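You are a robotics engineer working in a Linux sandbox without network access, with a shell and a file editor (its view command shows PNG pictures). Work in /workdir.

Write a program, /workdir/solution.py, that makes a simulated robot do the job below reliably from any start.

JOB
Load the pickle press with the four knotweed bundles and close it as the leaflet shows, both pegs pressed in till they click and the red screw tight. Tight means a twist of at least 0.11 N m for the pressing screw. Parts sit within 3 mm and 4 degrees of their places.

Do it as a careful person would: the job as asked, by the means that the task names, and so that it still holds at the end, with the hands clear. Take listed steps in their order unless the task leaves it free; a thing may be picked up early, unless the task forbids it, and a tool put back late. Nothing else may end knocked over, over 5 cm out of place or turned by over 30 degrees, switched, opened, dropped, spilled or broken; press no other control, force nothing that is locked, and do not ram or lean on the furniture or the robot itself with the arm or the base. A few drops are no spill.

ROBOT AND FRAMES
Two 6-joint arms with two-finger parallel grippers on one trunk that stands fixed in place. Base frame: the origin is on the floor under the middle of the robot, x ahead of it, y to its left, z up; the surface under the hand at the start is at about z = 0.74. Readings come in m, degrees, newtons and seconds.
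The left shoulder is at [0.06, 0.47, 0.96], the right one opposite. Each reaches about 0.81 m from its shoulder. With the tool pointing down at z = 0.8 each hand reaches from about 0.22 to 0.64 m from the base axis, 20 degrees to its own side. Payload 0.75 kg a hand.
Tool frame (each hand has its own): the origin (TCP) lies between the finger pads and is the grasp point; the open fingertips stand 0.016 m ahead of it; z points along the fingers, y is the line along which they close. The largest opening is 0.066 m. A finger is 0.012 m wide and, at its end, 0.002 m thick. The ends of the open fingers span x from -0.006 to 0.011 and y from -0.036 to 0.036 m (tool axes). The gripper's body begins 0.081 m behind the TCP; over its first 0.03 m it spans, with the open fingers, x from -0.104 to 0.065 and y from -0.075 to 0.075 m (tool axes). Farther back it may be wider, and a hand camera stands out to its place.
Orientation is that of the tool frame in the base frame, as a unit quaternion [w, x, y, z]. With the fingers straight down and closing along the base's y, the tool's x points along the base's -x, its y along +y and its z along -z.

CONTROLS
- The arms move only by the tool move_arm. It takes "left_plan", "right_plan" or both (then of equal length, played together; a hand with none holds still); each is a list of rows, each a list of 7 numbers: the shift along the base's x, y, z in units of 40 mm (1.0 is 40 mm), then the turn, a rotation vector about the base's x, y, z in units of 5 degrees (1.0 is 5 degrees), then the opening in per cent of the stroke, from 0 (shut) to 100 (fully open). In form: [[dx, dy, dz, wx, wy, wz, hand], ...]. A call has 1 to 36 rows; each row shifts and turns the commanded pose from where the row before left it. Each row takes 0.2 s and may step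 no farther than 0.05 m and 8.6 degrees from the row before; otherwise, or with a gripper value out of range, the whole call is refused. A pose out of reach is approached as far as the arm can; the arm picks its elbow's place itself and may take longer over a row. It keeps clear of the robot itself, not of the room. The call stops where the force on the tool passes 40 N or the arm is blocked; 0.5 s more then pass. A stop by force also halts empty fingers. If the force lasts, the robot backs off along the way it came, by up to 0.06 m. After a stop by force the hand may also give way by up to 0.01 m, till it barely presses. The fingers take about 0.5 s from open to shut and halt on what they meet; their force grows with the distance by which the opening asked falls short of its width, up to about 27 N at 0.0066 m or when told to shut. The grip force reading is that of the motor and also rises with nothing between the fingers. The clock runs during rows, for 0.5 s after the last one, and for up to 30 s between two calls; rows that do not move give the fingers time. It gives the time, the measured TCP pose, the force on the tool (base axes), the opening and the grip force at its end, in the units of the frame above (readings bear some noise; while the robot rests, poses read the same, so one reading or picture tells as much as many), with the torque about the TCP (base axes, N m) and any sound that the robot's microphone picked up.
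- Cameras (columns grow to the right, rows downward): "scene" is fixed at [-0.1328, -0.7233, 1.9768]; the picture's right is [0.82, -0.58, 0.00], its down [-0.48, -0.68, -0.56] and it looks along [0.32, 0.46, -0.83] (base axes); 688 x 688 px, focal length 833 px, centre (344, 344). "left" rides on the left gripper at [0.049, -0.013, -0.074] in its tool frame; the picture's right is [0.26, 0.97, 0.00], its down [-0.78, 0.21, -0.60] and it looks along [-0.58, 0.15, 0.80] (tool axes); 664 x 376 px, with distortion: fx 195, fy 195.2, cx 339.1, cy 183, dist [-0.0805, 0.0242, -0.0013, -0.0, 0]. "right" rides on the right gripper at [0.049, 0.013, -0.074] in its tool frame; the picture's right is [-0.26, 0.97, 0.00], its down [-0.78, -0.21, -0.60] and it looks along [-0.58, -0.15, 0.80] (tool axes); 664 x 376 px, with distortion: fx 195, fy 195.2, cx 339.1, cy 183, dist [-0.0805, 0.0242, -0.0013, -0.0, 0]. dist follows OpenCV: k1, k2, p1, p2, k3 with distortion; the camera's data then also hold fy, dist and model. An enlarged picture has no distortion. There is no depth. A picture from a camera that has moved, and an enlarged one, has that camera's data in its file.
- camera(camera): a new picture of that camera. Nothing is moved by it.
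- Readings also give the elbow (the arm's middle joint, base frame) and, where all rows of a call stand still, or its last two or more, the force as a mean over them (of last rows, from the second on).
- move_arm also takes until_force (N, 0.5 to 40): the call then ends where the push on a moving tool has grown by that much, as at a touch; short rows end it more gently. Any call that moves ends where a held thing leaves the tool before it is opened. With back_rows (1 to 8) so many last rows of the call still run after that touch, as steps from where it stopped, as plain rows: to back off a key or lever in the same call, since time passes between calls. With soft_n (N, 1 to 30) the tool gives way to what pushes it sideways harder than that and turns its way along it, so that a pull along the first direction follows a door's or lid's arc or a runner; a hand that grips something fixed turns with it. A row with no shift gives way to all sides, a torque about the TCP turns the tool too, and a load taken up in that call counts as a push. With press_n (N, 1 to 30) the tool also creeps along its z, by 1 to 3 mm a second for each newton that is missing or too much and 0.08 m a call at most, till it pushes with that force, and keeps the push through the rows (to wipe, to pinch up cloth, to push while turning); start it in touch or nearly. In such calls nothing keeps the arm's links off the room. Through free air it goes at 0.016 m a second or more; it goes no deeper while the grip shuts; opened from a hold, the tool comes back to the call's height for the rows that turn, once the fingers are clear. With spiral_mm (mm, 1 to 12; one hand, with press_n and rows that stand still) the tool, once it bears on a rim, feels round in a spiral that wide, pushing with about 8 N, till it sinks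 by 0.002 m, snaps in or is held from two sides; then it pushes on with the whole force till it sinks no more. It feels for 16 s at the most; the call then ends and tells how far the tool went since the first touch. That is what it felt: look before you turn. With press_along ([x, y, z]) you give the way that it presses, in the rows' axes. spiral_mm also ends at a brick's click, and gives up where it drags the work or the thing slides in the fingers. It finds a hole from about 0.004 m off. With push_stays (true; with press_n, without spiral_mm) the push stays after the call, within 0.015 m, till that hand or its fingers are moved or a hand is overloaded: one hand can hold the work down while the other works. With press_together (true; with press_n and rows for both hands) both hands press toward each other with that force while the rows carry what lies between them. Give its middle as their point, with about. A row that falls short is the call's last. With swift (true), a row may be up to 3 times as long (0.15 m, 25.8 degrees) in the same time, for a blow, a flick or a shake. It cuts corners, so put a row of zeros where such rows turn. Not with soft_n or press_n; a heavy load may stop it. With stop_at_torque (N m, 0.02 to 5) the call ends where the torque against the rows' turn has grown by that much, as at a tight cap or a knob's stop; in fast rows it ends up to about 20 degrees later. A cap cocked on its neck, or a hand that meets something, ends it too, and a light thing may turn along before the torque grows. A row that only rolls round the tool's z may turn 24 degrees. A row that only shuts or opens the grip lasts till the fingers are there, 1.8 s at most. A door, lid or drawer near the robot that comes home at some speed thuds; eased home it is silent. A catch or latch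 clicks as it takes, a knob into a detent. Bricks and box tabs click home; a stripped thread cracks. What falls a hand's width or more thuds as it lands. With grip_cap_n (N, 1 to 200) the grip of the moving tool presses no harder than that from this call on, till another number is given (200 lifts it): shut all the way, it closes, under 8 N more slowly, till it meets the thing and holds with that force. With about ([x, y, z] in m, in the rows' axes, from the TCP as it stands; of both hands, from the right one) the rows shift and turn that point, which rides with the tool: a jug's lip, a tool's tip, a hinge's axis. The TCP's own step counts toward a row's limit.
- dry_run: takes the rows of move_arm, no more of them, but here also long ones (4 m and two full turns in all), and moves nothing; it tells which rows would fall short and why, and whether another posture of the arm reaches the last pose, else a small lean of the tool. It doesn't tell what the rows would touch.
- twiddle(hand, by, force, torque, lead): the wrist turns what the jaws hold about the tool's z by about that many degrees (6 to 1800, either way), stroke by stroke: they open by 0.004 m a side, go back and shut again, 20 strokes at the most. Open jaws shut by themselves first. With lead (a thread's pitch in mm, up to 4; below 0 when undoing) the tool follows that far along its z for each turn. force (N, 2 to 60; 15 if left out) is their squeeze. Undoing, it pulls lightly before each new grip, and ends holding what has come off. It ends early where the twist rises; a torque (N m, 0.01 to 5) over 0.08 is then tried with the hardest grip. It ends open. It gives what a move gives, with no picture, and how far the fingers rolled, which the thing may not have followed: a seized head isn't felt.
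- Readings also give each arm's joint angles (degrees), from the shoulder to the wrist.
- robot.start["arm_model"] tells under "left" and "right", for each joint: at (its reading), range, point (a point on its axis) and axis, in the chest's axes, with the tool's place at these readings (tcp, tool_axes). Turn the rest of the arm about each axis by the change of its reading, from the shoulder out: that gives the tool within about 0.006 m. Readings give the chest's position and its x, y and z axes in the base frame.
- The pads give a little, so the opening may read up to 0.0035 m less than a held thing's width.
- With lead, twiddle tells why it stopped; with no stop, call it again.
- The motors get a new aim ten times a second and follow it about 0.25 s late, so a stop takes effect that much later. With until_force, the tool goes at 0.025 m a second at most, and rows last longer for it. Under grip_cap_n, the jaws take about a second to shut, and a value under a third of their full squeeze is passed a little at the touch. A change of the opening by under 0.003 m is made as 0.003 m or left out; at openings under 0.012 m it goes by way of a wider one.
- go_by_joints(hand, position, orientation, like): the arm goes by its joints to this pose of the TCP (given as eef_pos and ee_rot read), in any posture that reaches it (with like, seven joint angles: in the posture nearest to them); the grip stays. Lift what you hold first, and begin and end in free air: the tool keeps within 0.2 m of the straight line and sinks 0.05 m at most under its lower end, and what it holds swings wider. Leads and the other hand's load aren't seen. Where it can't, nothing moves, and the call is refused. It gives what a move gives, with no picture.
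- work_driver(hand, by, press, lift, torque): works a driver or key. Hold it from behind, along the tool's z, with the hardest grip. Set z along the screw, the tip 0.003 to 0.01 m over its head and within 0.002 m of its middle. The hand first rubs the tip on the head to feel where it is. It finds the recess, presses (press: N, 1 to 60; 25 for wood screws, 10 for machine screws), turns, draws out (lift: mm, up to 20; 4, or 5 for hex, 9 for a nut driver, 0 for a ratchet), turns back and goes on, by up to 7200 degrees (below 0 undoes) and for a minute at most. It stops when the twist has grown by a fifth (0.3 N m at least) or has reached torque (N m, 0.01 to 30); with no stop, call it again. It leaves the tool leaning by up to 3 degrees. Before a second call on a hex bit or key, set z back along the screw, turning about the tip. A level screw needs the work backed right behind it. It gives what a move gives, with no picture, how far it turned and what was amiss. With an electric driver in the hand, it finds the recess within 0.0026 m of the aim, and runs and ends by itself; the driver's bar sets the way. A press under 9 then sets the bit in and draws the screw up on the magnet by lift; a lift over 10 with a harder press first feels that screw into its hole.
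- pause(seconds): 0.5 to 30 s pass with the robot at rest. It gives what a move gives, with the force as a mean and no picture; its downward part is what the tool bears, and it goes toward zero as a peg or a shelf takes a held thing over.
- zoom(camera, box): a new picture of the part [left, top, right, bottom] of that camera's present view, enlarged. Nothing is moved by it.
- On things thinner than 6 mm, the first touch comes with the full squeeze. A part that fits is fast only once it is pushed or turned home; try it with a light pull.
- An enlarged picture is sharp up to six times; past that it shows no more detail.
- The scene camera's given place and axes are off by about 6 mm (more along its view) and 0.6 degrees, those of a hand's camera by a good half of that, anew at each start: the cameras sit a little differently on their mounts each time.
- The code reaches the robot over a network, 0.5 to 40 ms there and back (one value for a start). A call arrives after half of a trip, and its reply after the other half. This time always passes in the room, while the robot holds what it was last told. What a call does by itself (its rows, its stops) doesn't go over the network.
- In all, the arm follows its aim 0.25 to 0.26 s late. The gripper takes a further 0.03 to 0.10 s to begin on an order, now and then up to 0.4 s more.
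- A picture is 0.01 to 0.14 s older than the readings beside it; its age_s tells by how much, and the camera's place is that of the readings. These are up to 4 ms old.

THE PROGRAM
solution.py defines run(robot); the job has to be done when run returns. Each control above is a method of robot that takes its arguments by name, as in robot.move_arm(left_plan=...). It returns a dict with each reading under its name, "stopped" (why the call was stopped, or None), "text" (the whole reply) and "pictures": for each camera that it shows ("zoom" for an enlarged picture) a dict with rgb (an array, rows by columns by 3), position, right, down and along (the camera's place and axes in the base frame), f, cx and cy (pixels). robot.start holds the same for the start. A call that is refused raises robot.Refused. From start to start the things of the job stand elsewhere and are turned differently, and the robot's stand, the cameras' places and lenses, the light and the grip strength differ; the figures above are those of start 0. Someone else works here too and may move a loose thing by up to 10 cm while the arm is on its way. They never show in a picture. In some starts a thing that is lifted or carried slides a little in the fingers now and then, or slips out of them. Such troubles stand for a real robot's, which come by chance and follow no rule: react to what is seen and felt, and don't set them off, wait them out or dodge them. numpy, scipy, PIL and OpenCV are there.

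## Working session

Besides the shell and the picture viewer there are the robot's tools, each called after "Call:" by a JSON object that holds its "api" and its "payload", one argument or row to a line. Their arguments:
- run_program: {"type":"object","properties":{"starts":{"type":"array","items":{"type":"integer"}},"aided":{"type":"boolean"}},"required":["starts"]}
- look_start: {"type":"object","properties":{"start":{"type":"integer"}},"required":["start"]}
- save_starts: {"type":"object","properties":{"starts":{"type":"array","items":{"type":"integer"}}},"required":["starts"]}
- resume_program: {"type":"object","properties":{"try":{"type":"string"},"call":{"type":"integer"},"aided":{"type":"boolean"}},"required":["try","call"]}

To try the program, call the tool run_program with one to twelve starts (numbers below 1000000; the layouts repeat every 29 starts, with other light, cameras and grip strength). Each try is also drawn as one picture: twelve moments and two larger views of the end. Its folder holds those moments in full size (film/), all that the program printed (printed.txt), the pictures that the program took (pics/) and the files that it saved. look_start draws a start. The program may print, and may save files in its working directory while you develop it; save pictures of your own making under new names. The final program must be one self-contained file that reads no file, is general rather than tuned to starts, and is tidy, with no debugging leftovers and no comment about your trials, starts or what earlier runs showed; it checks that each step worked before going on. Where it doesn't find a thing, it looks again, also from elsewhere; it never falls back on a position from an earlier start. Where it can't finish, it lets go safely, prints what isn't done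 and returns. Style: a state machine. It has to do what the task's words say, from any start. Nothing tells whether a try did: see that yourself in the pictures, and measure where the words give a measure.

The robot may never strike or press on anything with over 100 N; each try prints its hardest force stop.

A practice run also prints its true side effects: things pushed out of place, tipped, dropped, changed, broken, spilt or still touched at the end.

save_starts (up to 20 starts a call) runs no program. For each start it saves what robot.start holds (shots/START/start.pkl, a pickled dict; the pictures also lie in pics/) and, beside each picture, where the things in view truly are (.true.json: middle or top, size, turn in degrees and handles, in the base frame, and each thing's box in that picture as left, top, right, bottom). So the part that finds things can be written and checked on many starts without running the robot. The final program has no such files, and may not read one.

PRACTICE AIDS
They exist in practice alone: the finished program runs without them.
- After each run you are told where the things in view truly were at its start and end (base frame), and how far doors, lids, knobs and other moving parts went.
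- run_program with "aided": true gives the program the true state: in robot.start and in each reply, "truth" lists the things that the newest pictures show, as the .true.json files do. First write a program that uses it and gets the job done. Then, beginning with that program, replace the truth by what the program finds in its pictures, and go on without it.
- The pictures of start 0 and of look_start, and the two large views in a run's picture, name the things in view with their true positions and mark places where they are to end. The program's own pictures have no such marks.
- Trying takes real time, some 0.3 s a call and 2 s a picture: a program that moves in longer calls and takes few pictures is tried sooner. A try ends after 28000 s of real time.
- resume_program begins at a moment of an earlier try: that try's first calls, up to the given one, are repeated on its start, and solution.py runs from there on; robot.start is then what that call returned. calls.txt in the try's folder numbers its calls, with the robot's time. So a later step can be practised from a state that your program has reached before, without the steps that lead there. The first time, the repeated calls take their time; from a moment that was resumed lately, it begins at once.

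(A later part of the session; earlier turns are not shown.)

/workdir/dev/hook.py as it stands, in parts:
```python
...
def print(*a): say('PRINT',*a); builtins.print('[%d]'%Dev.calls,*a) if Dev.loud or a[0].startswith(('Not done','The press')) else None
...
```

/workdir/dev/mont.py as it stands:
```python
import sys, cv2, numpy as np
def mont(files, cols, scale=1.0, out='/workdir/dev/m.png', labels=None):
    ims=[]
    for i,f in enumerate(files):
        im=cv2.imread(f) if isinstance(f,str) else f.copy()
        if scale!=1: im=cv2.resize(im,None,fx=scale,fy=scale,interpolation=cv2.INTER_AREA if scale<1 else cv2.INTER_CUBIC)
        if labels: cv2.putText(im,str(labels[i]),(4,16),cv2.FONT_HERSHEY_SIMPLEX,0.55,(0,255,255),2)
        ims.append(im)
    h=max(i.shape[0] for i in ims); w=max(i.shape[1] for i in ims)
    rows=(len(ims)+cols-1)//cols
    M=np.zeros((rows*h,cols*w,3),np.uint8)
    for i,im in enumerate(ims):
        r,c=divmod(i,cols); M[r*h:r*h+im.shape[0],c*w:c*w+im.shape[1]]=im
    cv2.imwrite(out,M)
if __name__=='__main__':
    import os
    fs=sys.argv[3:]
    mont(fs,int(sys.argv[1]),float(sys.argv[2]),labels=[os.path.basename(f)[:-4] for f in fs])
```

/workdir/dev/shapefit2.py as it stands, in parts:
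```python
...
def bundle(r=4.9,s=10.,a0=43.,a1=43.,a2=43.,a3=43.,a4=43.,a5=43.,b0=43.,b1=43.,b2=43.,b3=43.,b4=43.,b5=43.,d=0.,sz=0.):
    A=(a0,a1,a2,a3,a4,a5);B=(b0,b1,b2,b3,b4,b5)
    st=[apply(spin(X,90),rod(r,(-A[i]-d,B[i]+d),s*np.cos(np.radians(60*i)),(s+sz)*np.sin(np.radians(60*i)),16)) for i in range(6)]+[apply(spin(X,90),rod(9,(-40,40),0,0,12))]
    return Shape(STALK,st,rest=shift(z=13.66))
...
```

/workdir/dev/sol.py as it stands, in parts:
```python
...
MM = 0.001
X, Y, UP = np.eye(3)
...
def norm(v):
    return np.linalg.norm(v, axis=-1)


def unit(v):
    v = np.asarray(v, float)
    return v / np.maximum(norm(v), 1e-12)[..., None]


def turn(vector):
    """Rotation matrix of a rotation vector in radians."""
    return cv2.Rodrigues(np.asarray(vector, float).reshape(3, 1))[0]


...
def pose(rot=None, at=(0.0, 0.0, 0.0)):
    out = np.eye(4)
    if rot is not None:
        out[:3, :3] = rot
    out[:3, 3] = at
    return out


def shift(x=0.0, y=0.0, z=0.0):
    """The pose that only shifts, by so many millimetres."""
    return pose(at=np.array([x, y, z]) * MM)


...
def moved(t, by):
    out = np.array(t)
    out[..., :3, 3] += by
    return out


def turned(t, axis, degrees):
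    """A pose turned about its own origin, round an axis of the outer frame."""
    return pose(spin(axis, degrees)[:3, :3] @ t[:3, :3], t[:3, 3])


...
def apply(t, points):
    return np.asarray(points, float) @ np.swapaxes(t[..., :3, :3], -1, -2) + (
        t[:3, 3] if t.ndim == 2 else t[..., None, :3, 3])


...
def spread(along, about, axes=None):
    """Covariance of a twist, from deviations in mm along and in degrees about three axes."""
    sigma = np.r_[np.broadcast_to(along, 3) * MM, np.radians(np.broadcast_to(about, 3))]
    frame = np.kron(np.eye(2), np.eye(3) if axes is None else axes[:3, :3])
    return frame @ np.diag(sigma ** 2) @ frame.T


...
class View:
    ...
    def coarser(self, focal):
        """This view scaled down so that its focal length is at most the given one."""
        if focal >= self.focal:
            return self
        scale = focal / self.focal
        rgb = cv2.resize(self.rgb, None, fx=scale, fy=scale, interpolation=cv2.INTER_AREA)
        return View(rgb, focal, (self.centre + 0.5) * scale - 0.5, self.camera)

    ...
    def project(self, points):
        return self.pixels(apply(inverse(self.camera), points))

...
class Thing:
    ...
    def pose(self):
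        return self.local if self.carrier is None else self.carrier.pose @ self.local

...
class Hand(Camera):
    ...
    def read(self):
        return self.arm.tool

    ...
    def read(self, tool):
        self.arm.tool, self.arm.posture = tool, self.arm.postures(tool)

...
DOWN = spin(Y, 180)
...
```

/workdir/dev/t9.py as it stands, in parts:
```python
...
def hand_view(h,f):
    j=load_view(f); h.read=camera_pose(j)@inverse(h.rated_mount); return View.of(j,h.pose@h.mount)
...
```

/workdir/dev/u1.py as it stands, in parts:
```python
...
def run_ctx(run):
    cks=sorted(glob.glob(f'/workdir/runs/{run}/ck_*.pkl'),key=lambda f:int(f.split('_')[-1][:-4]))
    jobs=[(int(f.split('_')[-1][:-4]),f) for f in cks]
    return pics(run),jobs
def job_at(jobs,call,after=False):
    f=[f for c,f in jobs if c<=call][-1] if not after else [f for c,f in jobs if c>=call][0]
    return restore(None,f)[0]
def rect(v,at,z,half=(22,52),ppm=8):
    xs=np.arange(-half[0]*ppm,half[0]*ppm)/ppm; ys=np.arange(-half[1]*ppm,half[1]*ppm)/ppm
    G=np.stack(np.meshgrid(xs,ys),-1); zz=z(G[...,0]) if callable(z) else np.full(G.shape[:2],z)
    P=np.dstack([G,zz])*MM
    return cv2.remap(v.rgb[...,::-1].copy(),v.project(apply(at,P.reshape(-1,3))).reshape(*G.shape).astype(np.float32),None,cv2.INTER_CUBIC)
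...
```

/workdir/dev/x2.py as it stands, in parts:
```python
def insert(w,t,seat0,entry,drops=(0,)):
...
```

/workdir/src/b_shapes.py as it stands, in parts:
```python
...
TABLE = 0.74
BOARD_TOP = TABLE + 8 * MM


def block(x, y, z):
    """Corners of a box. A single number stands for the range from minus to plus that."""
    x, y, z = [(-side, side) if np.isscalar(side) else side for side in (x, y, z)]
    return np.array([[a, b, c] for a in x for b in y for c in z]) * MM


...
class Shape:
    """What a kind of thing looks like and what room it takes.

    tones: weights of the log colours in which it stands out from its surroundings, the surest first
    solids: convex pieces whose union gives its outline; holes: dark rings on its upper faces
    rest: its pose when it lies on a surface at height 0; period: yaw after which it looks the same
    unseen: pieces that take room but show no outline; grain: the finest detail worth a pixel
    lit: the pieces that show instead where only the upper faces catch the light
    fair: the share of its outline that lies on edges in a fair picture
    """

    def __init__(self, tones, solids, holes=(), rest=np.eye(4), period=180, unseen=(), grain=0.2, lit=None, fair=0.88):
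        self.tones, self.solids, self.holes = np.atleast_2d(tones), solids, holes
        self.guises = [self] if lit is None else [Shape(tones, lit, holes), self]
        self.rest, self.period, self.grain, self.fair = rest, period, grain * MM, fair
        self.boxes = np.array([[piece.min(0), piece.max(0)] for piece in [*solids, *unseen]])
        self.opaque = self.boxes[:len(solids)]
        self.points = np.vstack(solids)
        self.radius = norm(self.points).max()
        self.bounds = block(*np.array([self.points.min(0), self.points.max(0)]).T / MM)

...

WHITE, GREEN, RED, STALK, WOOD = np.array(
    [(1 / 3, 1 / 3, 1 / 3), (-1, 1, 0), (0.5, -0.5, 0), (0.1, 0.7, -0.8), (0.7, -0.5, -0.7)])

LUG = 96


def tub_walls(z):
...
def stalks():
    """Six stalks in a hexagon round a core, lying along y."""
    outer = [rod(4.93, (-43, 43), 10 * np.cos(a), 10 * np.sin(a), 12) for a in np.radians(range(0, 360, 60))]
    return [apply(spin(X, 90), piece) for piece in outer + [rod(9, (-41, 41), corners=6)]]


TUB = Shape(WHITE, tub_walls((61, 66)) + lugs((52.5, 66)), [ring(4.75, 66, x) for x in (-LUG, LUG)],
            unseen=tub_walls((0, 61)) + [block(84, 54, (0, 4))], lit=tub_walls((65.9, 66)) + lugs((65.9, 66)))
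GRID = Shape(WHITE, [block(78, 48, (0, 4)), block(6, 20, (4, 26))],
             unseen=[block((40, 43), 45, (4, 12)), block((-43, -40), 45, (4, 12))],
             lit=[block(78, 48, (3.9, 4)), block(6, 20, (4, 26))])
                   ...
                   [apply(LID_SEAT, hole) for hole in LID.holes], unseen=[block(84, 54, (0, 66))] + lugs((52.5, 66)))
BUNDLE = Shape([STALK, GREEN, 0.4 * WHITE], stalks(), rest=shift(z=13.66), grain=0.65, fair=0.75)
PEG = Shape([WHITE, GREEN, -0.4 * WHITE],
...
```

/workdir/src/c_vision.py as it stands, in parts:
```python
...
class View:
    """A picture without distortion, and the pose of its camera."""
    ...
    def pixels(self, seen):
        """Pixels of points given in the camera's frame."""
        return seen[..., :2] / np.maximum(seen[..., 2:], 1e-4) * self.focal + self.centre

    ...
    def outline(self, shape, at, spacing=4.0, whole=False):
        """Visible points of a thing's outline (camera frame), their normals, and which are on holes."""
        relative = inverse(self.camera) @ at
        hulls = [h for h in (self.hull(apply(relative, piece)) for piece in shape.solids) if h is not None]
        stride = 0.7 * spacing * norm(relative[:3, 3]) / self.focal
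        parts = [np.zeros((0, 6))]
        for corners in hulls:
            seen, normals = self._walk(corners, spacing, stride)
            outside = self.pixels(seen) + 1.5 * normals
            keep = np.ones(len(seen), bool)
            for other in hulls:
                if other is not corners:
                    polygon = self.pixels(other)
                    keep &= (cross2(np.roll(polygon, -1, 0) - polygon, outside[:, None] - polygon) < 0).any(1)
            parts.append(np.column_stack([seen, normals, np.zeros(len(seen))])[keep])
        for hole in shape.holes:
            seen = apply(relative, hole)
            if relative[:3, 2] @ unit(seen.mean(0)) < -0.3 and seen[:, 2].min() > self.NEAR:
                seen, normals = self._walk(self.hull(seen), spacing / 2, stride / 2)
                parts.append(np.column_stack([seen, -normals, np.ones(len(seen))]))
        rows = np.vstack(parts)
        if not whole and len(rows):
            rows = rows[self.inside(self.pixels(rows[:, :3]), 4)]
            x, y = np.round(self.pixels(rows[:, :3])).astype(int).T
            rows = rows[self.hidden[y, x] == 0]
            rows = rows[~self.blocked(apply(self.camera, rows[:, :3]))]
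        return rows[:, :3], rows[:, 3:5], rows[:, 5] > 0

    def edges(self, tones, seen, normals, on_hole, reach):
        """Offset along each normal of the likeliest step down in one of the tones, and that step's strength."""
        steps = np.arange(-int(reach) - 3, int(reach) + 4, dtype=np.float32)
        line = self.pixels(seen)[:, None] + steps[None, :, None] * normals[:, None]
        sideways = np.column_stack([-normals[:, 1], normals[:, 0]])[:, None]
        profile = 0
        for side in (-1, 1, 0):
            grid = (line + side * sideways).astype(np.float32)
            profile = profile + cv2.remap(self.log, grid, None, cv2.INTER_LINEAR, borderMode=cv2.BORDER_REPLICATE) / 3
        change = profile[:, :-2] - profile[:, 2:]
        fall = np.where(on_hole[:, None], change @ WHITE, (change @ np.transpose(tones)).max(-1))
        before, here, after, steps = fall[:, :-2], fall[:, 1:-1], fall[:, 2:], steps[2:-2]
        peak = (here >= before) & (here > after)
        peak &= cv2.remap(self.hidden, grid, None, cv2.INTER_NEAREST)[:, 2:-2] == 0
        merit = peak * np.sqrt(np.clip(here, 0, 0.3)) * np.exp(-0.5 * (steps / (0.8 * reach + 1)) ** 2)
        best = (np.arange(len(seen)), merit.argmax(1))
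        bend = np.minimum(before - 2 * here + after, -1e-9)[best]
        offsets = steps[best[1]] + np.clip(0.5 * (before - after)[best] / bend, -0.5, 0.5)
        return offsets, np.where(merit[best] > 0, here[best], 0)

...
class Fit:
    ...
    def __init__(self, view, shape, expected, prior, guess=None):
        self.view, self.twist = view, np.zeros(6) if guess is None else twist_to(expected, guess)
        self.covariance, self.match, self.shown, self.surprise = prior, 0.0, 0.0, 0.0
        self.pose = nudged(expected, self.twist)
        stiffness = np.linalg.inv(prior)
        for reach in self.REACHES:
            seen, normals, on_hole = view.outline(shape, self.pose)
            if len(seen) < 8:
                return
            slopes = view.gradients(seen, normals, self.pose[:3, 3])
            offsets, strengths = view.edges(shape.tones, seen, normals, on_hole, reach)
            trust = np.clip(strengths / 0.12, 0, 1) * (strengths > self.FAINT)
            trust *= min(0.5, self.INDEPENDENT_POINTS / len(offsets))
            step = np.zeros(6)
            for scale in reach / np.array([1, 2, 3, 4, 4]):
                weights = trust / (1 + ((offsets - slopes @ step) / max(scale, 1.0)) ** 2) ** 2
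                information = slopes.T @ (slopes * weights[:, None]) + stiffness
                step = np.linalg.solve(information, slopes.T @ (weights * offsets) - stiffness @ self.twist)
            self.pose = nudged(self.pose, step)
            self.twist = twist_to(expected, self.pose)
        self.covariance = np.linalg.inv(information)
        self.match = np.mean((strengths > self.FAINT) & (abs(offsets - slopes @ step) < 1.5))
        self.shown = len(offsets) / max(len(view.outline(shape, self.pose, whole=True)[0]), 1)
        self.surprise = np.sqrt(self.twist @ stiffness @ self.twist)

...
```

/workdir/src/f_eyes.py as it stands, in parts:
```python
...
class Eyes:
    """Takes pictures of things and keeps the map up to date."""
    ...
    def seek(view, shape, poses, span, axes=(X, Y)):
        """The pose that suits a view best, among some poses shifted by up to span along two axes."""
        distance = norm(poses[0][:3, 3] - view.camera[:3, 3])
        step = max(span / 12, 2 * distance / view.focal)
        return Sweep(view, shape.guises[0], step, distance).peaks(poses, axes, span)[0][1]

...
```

```bash
cd /workdir; ls runs/044_start2/v | sed -n '75,135p' | tr '\n' ' '; python3 dev/mont.py 3 1.0 runs/044_start2/v/015[45]* runs/044_start2/v/016[01]* runs/044_start2/v/017[89]* runs/044_start2/v/0180* runs/044_start2/v/042[01]* runs/044_start2/v/043[01]*
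```

```text
0169_left_tub_BAD.jpg 0176_left_tub_BAD.jpg 0179_left_tub.jpg 0180_left_bundle.jpg 0184_left_bundle.jpg 0188_left_bundle.jpg 0194_left_bundle.jpg 0197_left_bundle.jpg 0199_left_tub.jpg 0203_left_tub.jpg 0204_left_bundle.jpg 0208_left_tub.jpg 0209_left_bundle.jpg 0213_left_tub.jpg 0214_left_bundle.jpg 0220_left_tub.jpg 0221_left_bundle.jpg 0224_left_tub.jpg 0225_left_bundle.jpg 0230_left_bundle.jpg 0234_left_bundle.jpg 0238_left_bundle.jpg 0241_left_bundle.jpg 0243_left_tub.jpg 0247_left_tub.jpg 0248_left_bundle.jpg 0252_left_tub.jpg 0253_left_bundle.jpg 0259_left_tub.jpg 0260_left_bundle.jpg 0267_left_tub.jpg 0268_left_bundle.jpg 0275_left_tub.jpg 0276_left_bundle.jpg 0283_left_tub.jpg 0284_left_bundle.jpg 0287_left_tub.jpg 0288_left_bundle.jpg 0292_left_bundle.jpg 0296_left_bundle.jpg 0302_left_bundle.jpg 0305_left_bundle.jpg 0308_left_tub.jpg 0312_left_tub.jpg 0313_left_bundle.jpg 0317_left_tub.jpg 0318_left_bundle.jpg 0322_left_tub_BAD.jpg 0329_left_tub.jpg 0330_left_bundle.jpg 0334_left_tub.jpg 0335_left_bundle.jpg 0338_left_tub.jpg 0339_left_bundle.jpg 0342_left_bundle.jpg 0345_left_bundle.jpg 0351_left_bundle.jpg 0354_left_bundle.jpg 0357_left_tub.jpg 0361_left_tub.jpg 0362_left_bundle.jpg 
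```

View /workdir/dev/m.png

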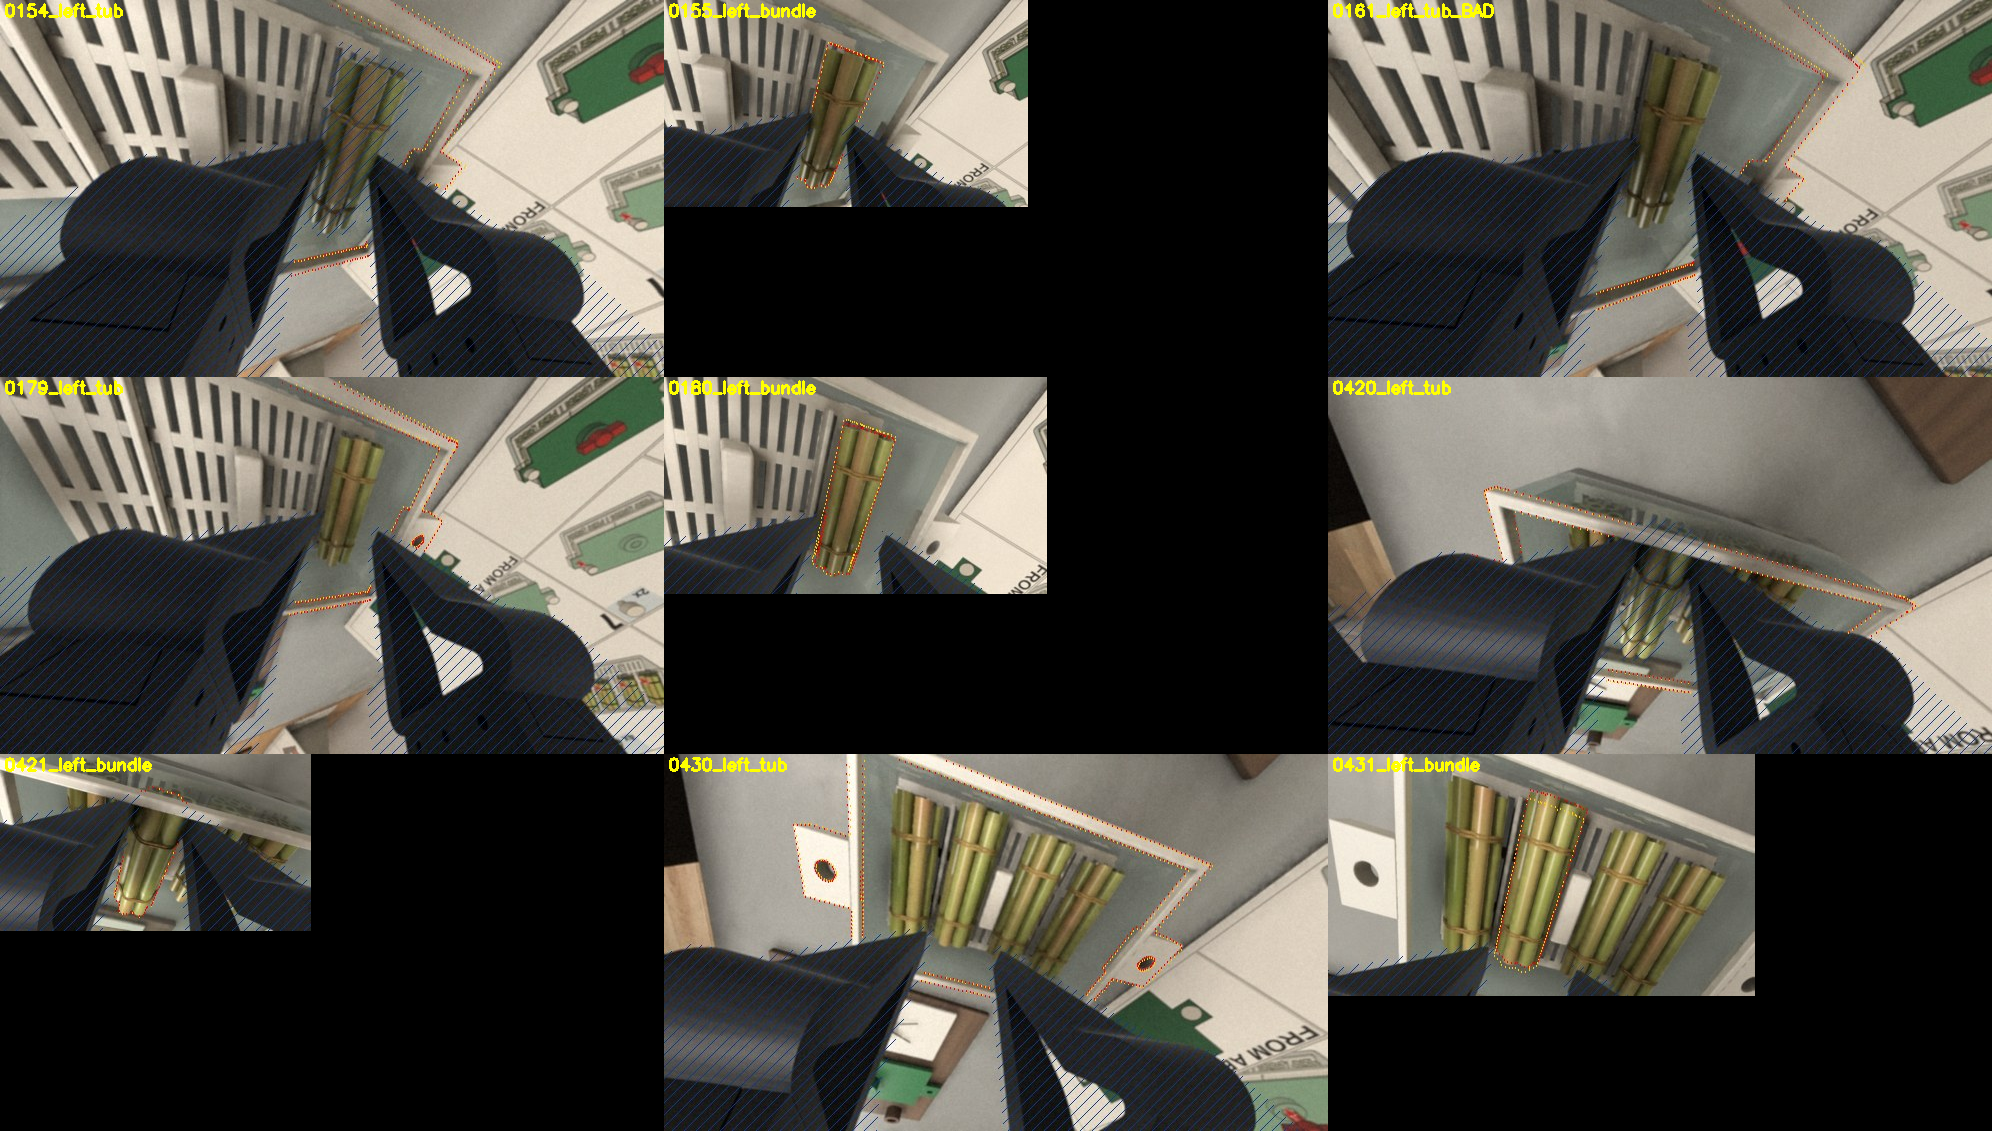

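```bash
cd /workdir; cat dev/u1.py dev/u2.py; sed -n 1,40p dev/t9.py; ls runs/044_start2/pics | head -5; ls runs/044_start2/o | wc -l
```

```text
import sys,re; sys.path.insert(0,'/workdir/dev')
from t9 import *
def run_ctx(run):
    cks=sorted(glob.glob(f'/workdir/runs/{run}/ck_*.pkl'),key=lambda f:int(f.split('_')[-1][:-4]))
    jobs=[(int(f.split('_')[-1][:-4]),f) for f in cks]
    return pics(run),jobs
def job_at(jobs,call,after=False):
    f=[f for c,f in jobs if c<=call][-1] if not after else [f for c,f in jobs if c>=call][0]
    return restore(None,f)[0]
def rect(v,at,z,half=(22,52),ppm=8):
    xs=np.arange(-half[0]*ppm,half[0]*ppm)/ppm; ys=np.arange(-half[1]*ppm,half[1]*ppm)/ppm
    G=np.stack(np.meshgrid(xs,ys),-1); zz=z(G[...,0]) if callable(z) else np.full(G.shape[:2],z)
    P=np.dstack([G,zz])*MM
    return cv2.remap(v.rgb[...,::-1].copy(),v.project(apply(at,P.reshape(-1,3))).reshape(*G.shape).astype(np.float32),None,cv2.INTER_CUBIC)
def top(x):
    return np.max([cz+np.sqrt(np.maximum(4.93**2-(x-cx)**2,0))-20*(abs(x-cx)>4.93) for cx,cz in ((-10,0),(10,0),(-5,8.66),(5,8.66))]+[0*x],axis=0)
if __name__=='__main__':
  out=[]
  for run in ('044_start4','044_start2','044_start12','044_start1'):
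    P,jobs=run_ctx(run); L=open(f'/workdir/runs/{run}/dev.txt').read().split('\n'); n=0
    for i,l in enumerate(L):
        m=re.match(r'\[(\d+) \d+\]  measure (left|right) bundle span (\d+)/.* shown (\S+)',l)
        if m and int(m[3])>=10 and float(m[4])>.9 and n<4 and int(m[1])>jobs[2][0] and int(m[1]) in P:
            c=int(m[1]); job=job_at(jobs,c); h=[h for h in job.hands if h.name==m[2]][0]; v=hand_view(h,P[c])
            b=min([b for b in job.bundles if b.known],key=lambda b:norm(v.project(b.pose[:3,3])-v.size/2))
            pr=spread((15,15,2),(1,1,4)); g=Eyes.seek(v,BUNDLE,[turned(b.pose,UP,a) for a in (-4,0,4)],.02)
            f=Fit(v.coarser(300),BUNDLE,b.pose,pr,g); im=rect(v,f.pose,top,ppm=6)
            for y in (-44,-26,0,26,44): im[(52+y)*6,::4]=(0,0,255)
            cv2.putText(im,'%s %d %.2f'%(run[9:],c,f.match),(2,14),0,.5,(0,255,255)); out.append(im); n+=1
  out+= [out[0]*0]*(16-len(out))
  cv2.imwrite('/workdir/dev/m.png',np.vstack([np.hstack(out[:8]),np.hstack(out[8:16])]))
from u1 import *
out=[]
for run in ('044_start4','044_start2','044_start12','043_start4'):
    P,jobs=run_ctx(run); L=open(f'/workdir/runs/{run}/dev.txt').read().split('\n')
    for l in L:
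        m=re.match(r'\[(\d+) \d+\]  measure (left|right) grid span (\d+)/.* shown (\S+)',l)
        if m and int(m[3])>=10 and float(m[4])>.8 and int(m[1])>jobs[2][0] and int(m[1]) in P:
            c=int(m[1]); job=job_at(jobs,c); h=[h for h in job.hands if h.name==m[2]][0]; v=hand_view(h,P[c]); b=job.grid; job.eyes._clear(h,v,b)
            pr=spread((15,15,5),(2,2,4)); g=Eyes.seek(v,GRID,[turned(b.pose,UP,a) for a in (-4,-2,0,2,4)],.02)
            f=Fit.best(v,GRID,b.pose,pr,[g]); im=rect(v,f.pose,4,(84,54),6)
            for y in range(-50,51,10): im[(54+y)*6,::6]=(0,0,255)
            for y in range(-80,81,10): im[::6,(84+y)*6]=(0,0,255)
            cam=apply(inverse(f.pose),v.camera[:3,3])*1000
            cv2.putText(im,'%s %d %.2f %s'%(run[9:],c,f.match,cam.round()),(2,14),0,.5,(0,255,255)); out.append(im); break
out+=[out[0]*0]*(4-len(out))
cv2.imwrite('/workdir/dev/m.png',np.vstack([np.hstack(out[:2]),np.hstack(out[2:4])]))
import sys,glob,json; sys.path.insert(0,'/workdir/dev')
from sol import *
import sol
from builtins import print
def load_view(f):
    j=json.load(open(f[:-4]+'.json')); j['rgb']=cv2.imread(f)[...,::-1].copy(); return j
def pics(run):
    zs=[int(l.split()[0]) for l in open(f'/workdir/runs/{run}/calls.txt') if 'zoom' in l]
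    fs=sorted(glob.glob(f'/workdir/runs/{run}/pics/*zoom.png'),key=lambda f:int(f.split('/')[-1].split('_')[0])); return dict(zip(zs[::-1],fs[::-1]))
def hand_view(h,f):
    j=load_view(f); h.read=camera_pose(j)@inverse(h.rated_mount); return View.of(j,h.pose@h.mount)
def draw(v,items,im=None,col=(0,0,255)):
    im=v.rgb[...,::-1].copy() if im is None else im
    for sh,T in items:
        for x,y in np.round(v.pixels(v.outline(sh,T,4)[0])).astype(int): im[y:y+2,x:x+1]=col
    return im
000_left.json
000_left.png
000_right.json
000_right.png
000_scene.json
37
```

```bash
cd /workdir; cat > dev/u3.py <<'EOF'
from u1 import *
out=[];prof=[]
for run in ('044_start4','044_start2','044_start12','044_start1'):
    P,jobs=run_ctx(run); L=open(f'/workdir/runs/{run}/dev.txt').read().split('\n'); n=0
    for i,l in enumerate(L):
        m=re.match(r'\[(\d+) \d+\]  measure (left|right) bundle span (\d+)/.* shown (\S+)',l)
        if m and int(m[3])>=10 and float(m[4])>.9 and n<2 and int(m[1])>jobs[2][0] and int(m[1]) in P:
            c=int(m[1]); job=job_at(jobs,c); h=[h for h in job.hands if h.name==m[2]][0]; v=hand_view(h,P[c])
            b=min([b for b in job.bundles if b.known],key=lambda b:norm(v.project(b.pose[:3,3])-v.size/2))
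            pr=spread((15,15,2),(1,1,4)); g=Eyes.seek(v,BUNDLE,[turned(b.pose,UP,a) for a in (-4,0,4)],.02)
            f=Fit(v.coarser(300),BUNDLE,b.pose,pr,g); im=rect(v,f.pose,top,half=(18,50),ppm=6)
            lg=np.log(im[:,(18-8)*6:(18+8)*6,::-1].astype(float)+12).mean(1)
            pl=np.full((600,216,3),255,np.uint8)
            for t,col in ((WHITE,(0,0,0)),(GREEN,(0,160,0)),(STALK,(200,0,0))):
                p=lg@t; p=p-np.median(p); cv2.polylines(pl,[np.int32(np.c_[108+p*200,np.arange(600)])],False,col)
            for y in (-44,-24,0,24,44): im[(50+y)*6,::8]=(0,0,255); pl[(50+y)*6,::4]=(0,0,255)
            cv2.putText(im,'%s %d %.2f'%(run[9:],c,f.match),(2,14),0,.5,(0,255,255)); out.append(np.vstack([im,pl])); n+=1
cv2.imwrite('/workdir/dev/m.png',np.hstack(out))
EOF
cd dev && python3 u3.py
```

```text
(no output)
```

View /workdir/dev/m.png

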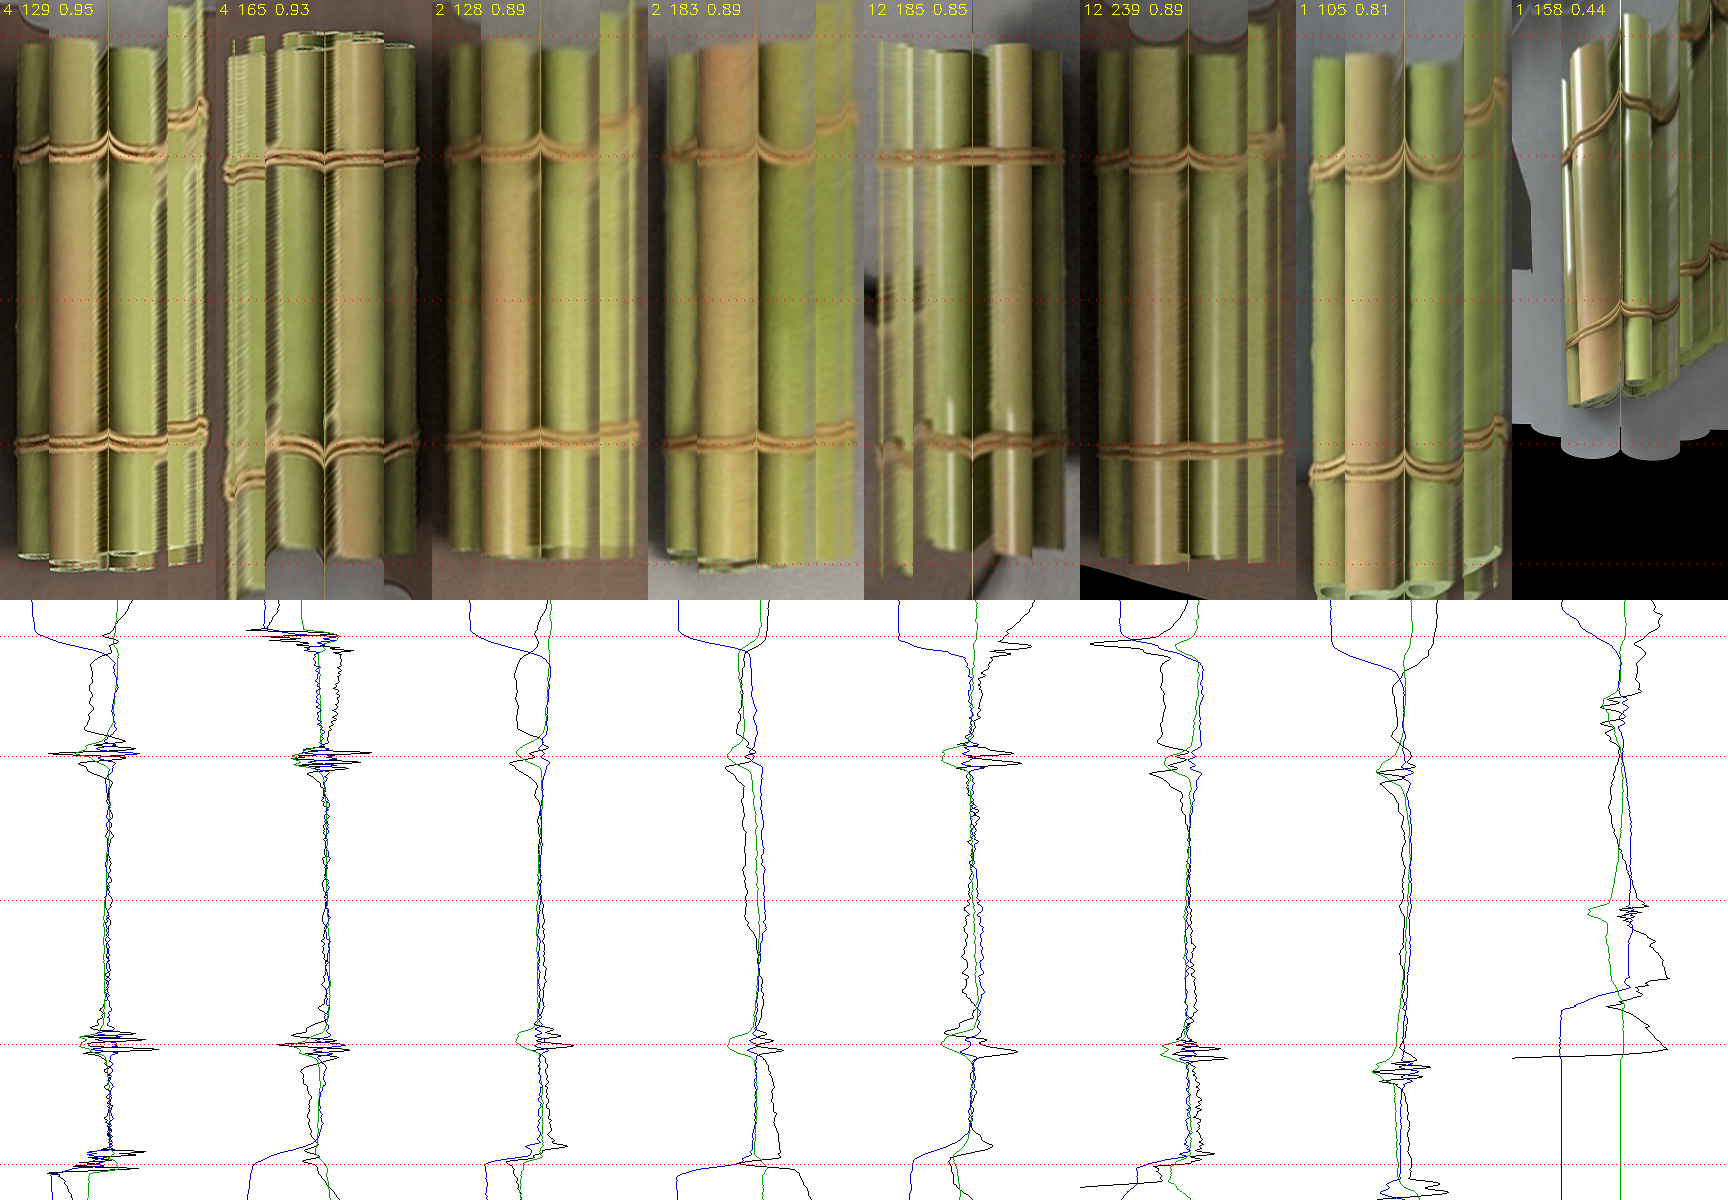

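```bash
cd /workdir; python3 - <<'EOF'
import re
p='src/b_shapes.py'; s=open(p).read()
s=s.replace('''    solids: convex pieces whose union gives its outline; holes: dark rings on its upper faces
''','''    solids: convex pieces whose union gives its outline; holes: dark rings on its upper faces
    marks: further edges on it, each as a point, a way along it and the way it faces; ink: the tone that falls there
''')
s=s.replace('''    def __init__(self, tones, solids, holes=(), rest=np.eye(4), period=180, unseen=(), grain=0.2, lit=None, fair=0.88):
        self.tones, self.solids, self.holes = np.atleast_2d(tones), solids, holes
        self.guises = [self] if lit is None else [Shape(tones, lit, holes), self]
''','''    def __init__(self, tones, solids, holes=(), marks=np.zeros((0, 3, 3)), ink=WHITE, rest=np.eye(4), period=180,
                 unseen=(), grain=0.2, lit=None, fair=0.88):
        self.tones, self.solids, self.holes, self.marks, self.ink = np.atleast_2d(tones), solids, holes, marks, ink
        self.guises = [self] if lit is None else [Shape(tones, lit, holes, marks), self]
''')
tones='''WHITE, GREEN, RED, STALK, WOOD = np.array(
    [(1 / 3, 1 / 3, 1 / 3), (-1, 1, 0), (0.5, -0.5, 0), (0.1, 0.7, -0.8), (0.7, -0.5, -0.7)])
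'''
s=s.replace(tones+'\nLUG = 96\n','LUG = 96\n')
s=s.replace('BOARD_TOP = TABLE + 8 * MM\n','BOARD_TOP = TABLE + 8 * MM\n'+tones)
s=s.replace('''TUB = Shape(WHITE, tub_walls''','''def ties():
    """Both edges of the two strings round a bundle."""
    faces = [turn(np.radians(degrees) * Y) for degrees in range(0, 360, 60)]
    return np.array([np.array([np.array([x, y + 1.5 * side, 14.2]) * MM, side * X, UP]) @ face
                     for face in faces for y in (-24, 24) for side in (-1, 1) for x in (-5.4, -1.8, 1.8, 5.4)])


def slots():
    """The edges of the grid's slots. Each counts only from the side from which it hides the wall under it."""
    marks = []
    for x in (np.arange(-9, 9) + 0.5) * 8.39:
        for y, half in [(-30.5, 11.5), (30.5, 11.5)] + [(0, 13)] * int(abs(x) > 15):
            spots = [(side * X, (1.7 * side, along)) for side in (-1, 1) for along in (-5, 5)]
            spots += [(side * Y, (0, half * side)) for side in (-1, 1)]
            marks += [(np.r_[x + dx, y + dy, 4] * MM, np.cross(out, UP), unit(out + 0.45 * UP))
                      for out, (dx, dy) in spots if abs(abs(x) - 41.5) > 6]
    return np.array(marks)


TUB = Shape(WHITE, tub_walls''')
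s=s.replace('''GRID = Shape(WHITE, [block(78, 48, (0, 4)), block(6, 20, (4, 26))],
''','''GRID = Shape(WHITE, [block(78, 48, (0, 4)), block(6, 20, (4, 26))], marks=slots(),
''')
s=s.replace("stalks(), rest=shift(z=13.66), grain=0.65, fair=0.75)","stalks(), marks=ties(), ink=GREEN, rest=shift(z=13.66),\n               grain=0.55, fair=0.75)")
open(p,'w').write(s)
p='src/c_vision.py'; s=open(p).read()
s=s.replace('''        rows = np.vstack(parts)
''','''        seen, ways, facing = np.moveaxis(shape.marks @ relative[:3, :3].T, 1, 0)
        seen = seen + relative[:3, 3]
        normals = unit(self.pixels(seen + MM * ways) - self.pixels(seen))[:, ::-1] * [-1, 1]
        turned_to = ((facing * unit(seen)).sum(1) < -0.3) & (seen[:, 2] > self.NEAR)
        rows = np.vstack(parts + [np.column_stack([seen, normals, np.ones(len(seen))])[turned_to]])
''')
s=s.replace("their normals, and which are on holes.","their normals, and which are on holes or marks.")
s=s.replace("def edges(self, tones, seen, normals, on_hole, reach):","def edges(self, shape, seen, normals, inner, reach):")
s=s.replace("step down in one of the tones,","step down in a shape's tones,")
s=s.replace("np.where(on_hole[:, None], change @ WHITE, (change @ np.transpose(tones)).max(-1))","np.where(inner[:, None], change @ shape.ink, (change @ shape.tones.T).max(-1))")
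s=s.replace("view.edges(shape.tones, seen","view.edges(shape, seen").replace("on_hole","inner")
open(p,'w').write(s)
EOF
python3 dev/build.py; cat > /tmp/a.py <<'EOF'
import sys; sys.path.insert(0,'/workdir/dev')
from t9 import *
v=View(np.zeros((400,600,3),np.uint8),600,(300,200),moved(DOWN,[0.03,0.02,.2]))
for sh in (BUNDLE,GRID):
    P,n,i=v.outline(sh,np.eye(4)); W=apply(v.camera,P[i])*1000; N=n[i]@v.camera[:3,:2].T
    print(len(P),i.sum()); print(np.c_[W,N][::7][:8])
EOF
python3 /tmp/a.py; grep -n "confirm plate" -B1 runs/044_start2/dev.txt runs/044_start12/dev.txt | grep -E "True|measure" | cut -c1-190 | head -40
```

```text
203 40
[[ -5.4  -25.5   14.2    0.     1.     0.  ]
 [  5.4  -22.5   14.2    0.    -1.     0.  ]
 [  1.8   25.5   14.2    0.    -1.     0.  ]
 [-13.2   25.5    5.54   0.08  -1.     0.  ]
 [  9.6  -22.5   11.78   0.31  -0.95   0.  ]
 [ 15.    22.5    2.42   0.02   1.     0.  ]]
309 128
[[-61.23 -35.5    4.    -1.     0.    -0.  ]
 [-61.23   5.     4.    -1.     0.    -0.  ]
 [-54.53  19.     4.     0.     1.     0.  ]
 [-27.67  25.5    4.    -1.     0.    -0.  ]
 [-19.28 -25.5    4.    -1.     0.    -0.  ]
 [-20.98  13.     4.     0.    -1.     0.  ]
 [ -2.5  -35.5    4.    -1.     0.    -0.  ]
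 [  5.9  -35.5    4.    -1.     0.    -0.  ]]
runs/044_start2/dev.txt-47-[31 12]  measure scene plate span 15/4 match 0.75 shown 1.00 surp 0.2 [ 5.9 -2.2 -1.2  0.1  0.   1.4] err [10.4 -3.5 -0.9] yaw 0.6
runs/044_start2/dev.txt-49-[32 12]  measure scene plate span 15/4 match 0.72 shown 1.00 surp 1.4 [-10.9   4.   -8.9  -0.3  -0.2   1.2] err [14.5  2.7 -8.4] yaw 0.5
runs/044_start2/dev.txt-51-[33 12]  measure scene plate span 15/4 match 0.52 shown 1.00 surp 0.2 [ 4.6  1.4  0.2 -0.   0.1  1.4] err [ -99.3 -358.3   -7.3] yaw 84.0
runs/044_start2/dev.txt-53-[34 12]  measure scene plate span 15/4 match 0.46 shown 1.00 surp 0.5 [11.6  1.  -0.6  0.1 -0.2  0.2] err [ -67.2 -387.8   -8.1] yaw -5.8
runs/044_start2/dev.txt-55-[35 12]  measure scene plate span 15/4 match 0.42 shown 1.00 surp 0.3 [10.7 -1.9  0.4  0.4  0.5 -2.1] err [36.  30.2  0.5] yaw -89.2
runs/044_start2/dev.txt-57-[36 12]  measure scene plate span 15/4 match 0.48 shown 1.00 surp 0.3 [ 6.5  3.1  2.   0.  -0.1  0.1] err [ -68.2 -489.9   -5.5] yaw -5.9
runs/044_start2/dev.txt-59-[37 12]  measure scene plate span 15/4 match 0.62 shown 0.62 surp 0.2 [ 5.1 -0.3 -0.2  0.  -0.  -2.4] err [ 42.9 -30.7   0.3] yaw -89.4
runs/044_start2/dev.txt-61-[38 12]  measure scene plate span 15/4 match 0.69 shown 0.19 surp 0.1 [ 4.5  0.   0.  -0.   0.   3. ] err [-70.1 323.7  -5.5] yaw -5.9
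runs/044_start2/dev.txt-63-[39 12]  measure scene plate span 15/4 match 0.79 shown 0.63 surp 0.3 [12.   1.3  0.9  0.  -0.   1. ] err [337.3  58.4  -6.6] yaw -7.9
runs/044_start2/dev.txt-65-[40 12]  measure scene plate span 15/4 match 0.49 shown 0.58 surp 0.3 [10.1  5.5 -0.1 -0.1  0.6  1.4] err [-97.9 362.5  -7.4] yaw 84.0
runs/044_start2/dev.txt-86-[54 43]  measure left plate span 15/4 match 0.87 shown 0.46 surp 0.1 [ 3.9 -0.4 -0.4  0.2  0.  -1.4] err [266.7 322.5  -7.9] yaw 75.9
runs/044_start2/dev.txt-88-[55 43]  measure left plate span 15/4 match 0.82 shown 0.47 surp 0.2 [ 4.9  9.2 -0.8  0.2 -0.1 -1.4] err [259.4 267.   -8.3] yaw 76.0
runs/044_start2/dev.txt-90-[56 43]  measure left plate span 15/4 match 0.84 shown 0.47 surp 0.1 [ 3.5 -2.1  0.2  0.2  0.1 -1.4] err [262.2 297.4  -7.3] yaw 75.9
runs/044_start2/dev.txt-92-[57 43]  measure left plate span 15/4 match 0.92 shown 0.44 surp 0.4 [ 3.  -5.6 -3.9  0.7 -0.3 -0.7] err [270.  350.5 -11.4] yaw 76.6
runs/044_start2/dev.txt-94-[58 43]  measure left plate span 15/4 match 0.83 shown 0.46 surp 0.1 [ 4.4 -2.9  0.5 -0.  -0.  -1.6] err [258.9 275.8  -7. ] yaw 75.7
runs/044_start2/dev.txt-96-[59 43]  measure left plate span 15/4 match 0.84 shown 0.38 surp 0.1 [-1.   2.3 -0.1 -0.4 -0.1 -0.6] err [295.2 345.9  -7.6] yaw -14.7
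runs/044_start2/dev.txt-98-[60 43]  measure left plate span 15/4 match 0.79 shown 0.38 surp 0.0 [-0.9  0.7 -0.1 -0.  -0.  -0.1] err [291.1 319.3  -7.6] yaw -14.3
runs/044_start2/dev.txt-100-[61 43]  measure left plate span 15/4 match 0.94 shown 0.33 surp 0.4 [  3.7 -11.7  -3.5   0.5  -0.5  -4.7] err [304.  376.1 -11. ] yaw -13.6
runs/044_start2/dev.txt-102-[62 43]  measure left plate span 15/4 match 0.64 shown 0.90 surp 0.7 [ 0.3 -3.2 -4.3  0.2  2.6 -1.9] err [189.8 378.  -11.6] yaw 75.4
runs/044_start2/dev.txt:103:[62 43] confirm plate True [0.56 0.32 0.74]
runs/044_start2/dev.txt-648-[523 815]  measure left plate span 15/4 match 0.42 shown 0.83 surp 0.3 [ -1.3 -17.2   0.   -0.   -0.   -0.6] err [191.8 419.6  -7.1] yaw 82.0
runs/044_start2/dev.txt-650-[524 815]  measure left plate span 15/4 match 0.43 shown 0.82 surp 0.1 [-1.4  1.6  0.   0.   0.1 -0.5] err [191.7 417.5  -7.3] yaw 82.0
runs/044_start2/dev.txt-652-[525 815]  measure left plate span 15/4 match 0.40 shown 0.88 surp 0.0 [-0.1 -0.4 -0.  -0.   0.  -0.6] err [193.1 457.2  -7.1] yaw 82.0
runs/044_start2/dev.txt-657-[532 823]  measure scene plate span 15/4 match 0.82 shown 0.84 surp 0.5 [-4.3 -4.1 -1.2 -0.8 -0.9  0.9] err [ 0.2  2.9 -0.9] yaw 0.1
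runs/044_start2/dev.txt-659-[533 823]  measure scene plate span 15/4 match 0.60 shown 0.93 surp 1.4 [-4.3  2.7 -7.8 -0.4 -0.   1.4] err [21.   9.7 -7.3] yaw 0.6
runs/044_start2/dev.txt-661-[534 823]  measure scene plate span 15/4 match 0.51 shown 1.00 surp 0.4 [ 0.8 -0.4 -2.  -0.1  0.1  1.5] err [-107.2 -351.7   -9.5] yaw 84.0
runs/044_start2/dev.txt-663-[535 823]  measure scene plate span 15/4 match 0.54 shown 0.92 surp 0.2 [ 2.2 -0.4  1.   0.  -0.   0.1] err [ -76.6 -380.9   -6.5] yaw -5.9
runs/044_start2/dev.txt-665-[536 823]  measure scene plate span 15/4 match 0.49 shown 1.00 surp 0.2 [-1.8  5.   1.4  0.  -0.1  0.1] err [ -76.5 -483.9   -6.1] yaw -5.9
runs/044_start2/dev.txt-667-[537 823]  measure scene plate span 15/4 match 0.49 shown 0.87 surp 0.4 [ 1.9 -3.8 -1.5 -0.5 -0.5 -2.7] err [27.2 36.6 -1.4] yaw -89.7
runs/044_start2/dev.txt-669-[538 823]  measure scene plate span 15/4 match 0.83 shown 0.84 surp 0.5 [12.  -0.4 -0.5 -0.8 -0.9  0.8] err [-0.2  2.4 -0.2] yaw 0.1
runs/044_start2/dev.txt-671-[539 823]  measure scene plate span 15/4 match 0.78 shown 0.63 surp 0.1 [ 2.6 -0.3  0.3  0.  -0.   1. ] err [327.9  65.1  -7.2] yaw -7.9
runs/044_start2/dev.txt-673-[540 823]  measure scene plate span 15/4 match 0.82 shown 0.25 surp 0.1 [-1.1 -0.  -0.  -0.  -0.   1.6] err [-109.1  236.2   -7.5] yaw 84.1
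runs/044_start2/dev.txt-675-[541 823]  measure scene plate span 15/4 match 0.39 shown 1.00 surp 0.3 [10.6  4.9  1.9  0.  -0.1  0.1] err [ -14.  -483.9   -5.6] yaw -5.9
runs/044_start2/dev.txt-679-[548 832]  measure left plate span 15/4 match 0.58 shown 0.72 surp 2.3 [-2.2 -0.5  0.2  6.2  0.6  1.8] err [219.3 404.3  -6.9] yaw -4.1
runs/044_start2/dev.txt-681-[549 832]  measure left plate span 15/4 match 0.97 shown 0.56 surp 3.2 [-11.6  -2.1  -0.1   3.8   0.2  -3. ] err [304.  406.8  -7.6] yaw -3.8
runs/044_start2/dev.txt:682:[549 832] confirm plate True [0.68 0.35 0.74]
runs/044_start2/dev.txt-693-[563 846]  measure scene plate span 15/4 match 0.83 shown 0.85 surp 0.1 [-4.3 -5.6  0.2  0.1 -0.   1.4] err [0.2 1.4 0.5] yaw 0.6
runs/044_start2/dev.txt-695-[564 846]  measure scene plate span 15/4 match 0.59 shown 0.93 surp 1.4 [-3.   2.6 -7.4 -0.4 -0.1  1.4] err [22.4  9.6 -6.9] yaw 0.6
runs/044_start2/dev.txt-697-[565 846]  measure scene plate span 15/4 match 0.50 shown 1.00 surp 0.1 [ 0.2 -1.  -0.2 -0.   0.   1.6] err [-107.8 -352.3   -7.7] yaw 84.1
runs/044_start2/dev.txt-699-[566 846]  measure scene plate span 15/4 match 0.54 shown 0.92 surp 0.1 [ 2.6 -0.1  0.2 -0.  -0.   0.1] err [ -76.2 -380.5   -7.3] yaw -5.9
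```

```bash
cd /workdir; grep -h "confirm plate True" runs/044_start12/dev.txt; R=runs/044_start2/v; python3 dev/mont.py 4 0.7 $R/0031* $R/0039* $R/0057* $R/0062* $R/0549* $R/0532* $(for c in $(grep -h "confirm plate True" runs/044_start12/dev.txt | sed 's/\[//; s/ .*//'); do ls runs/044_start12/v/$(printf %04d $c)*; done)
```

```text
[89 59] confirm plate True [0.58 0.37 0.74]
[397 578] confirm plate True [ 0.43 -0.13  0.74]
```

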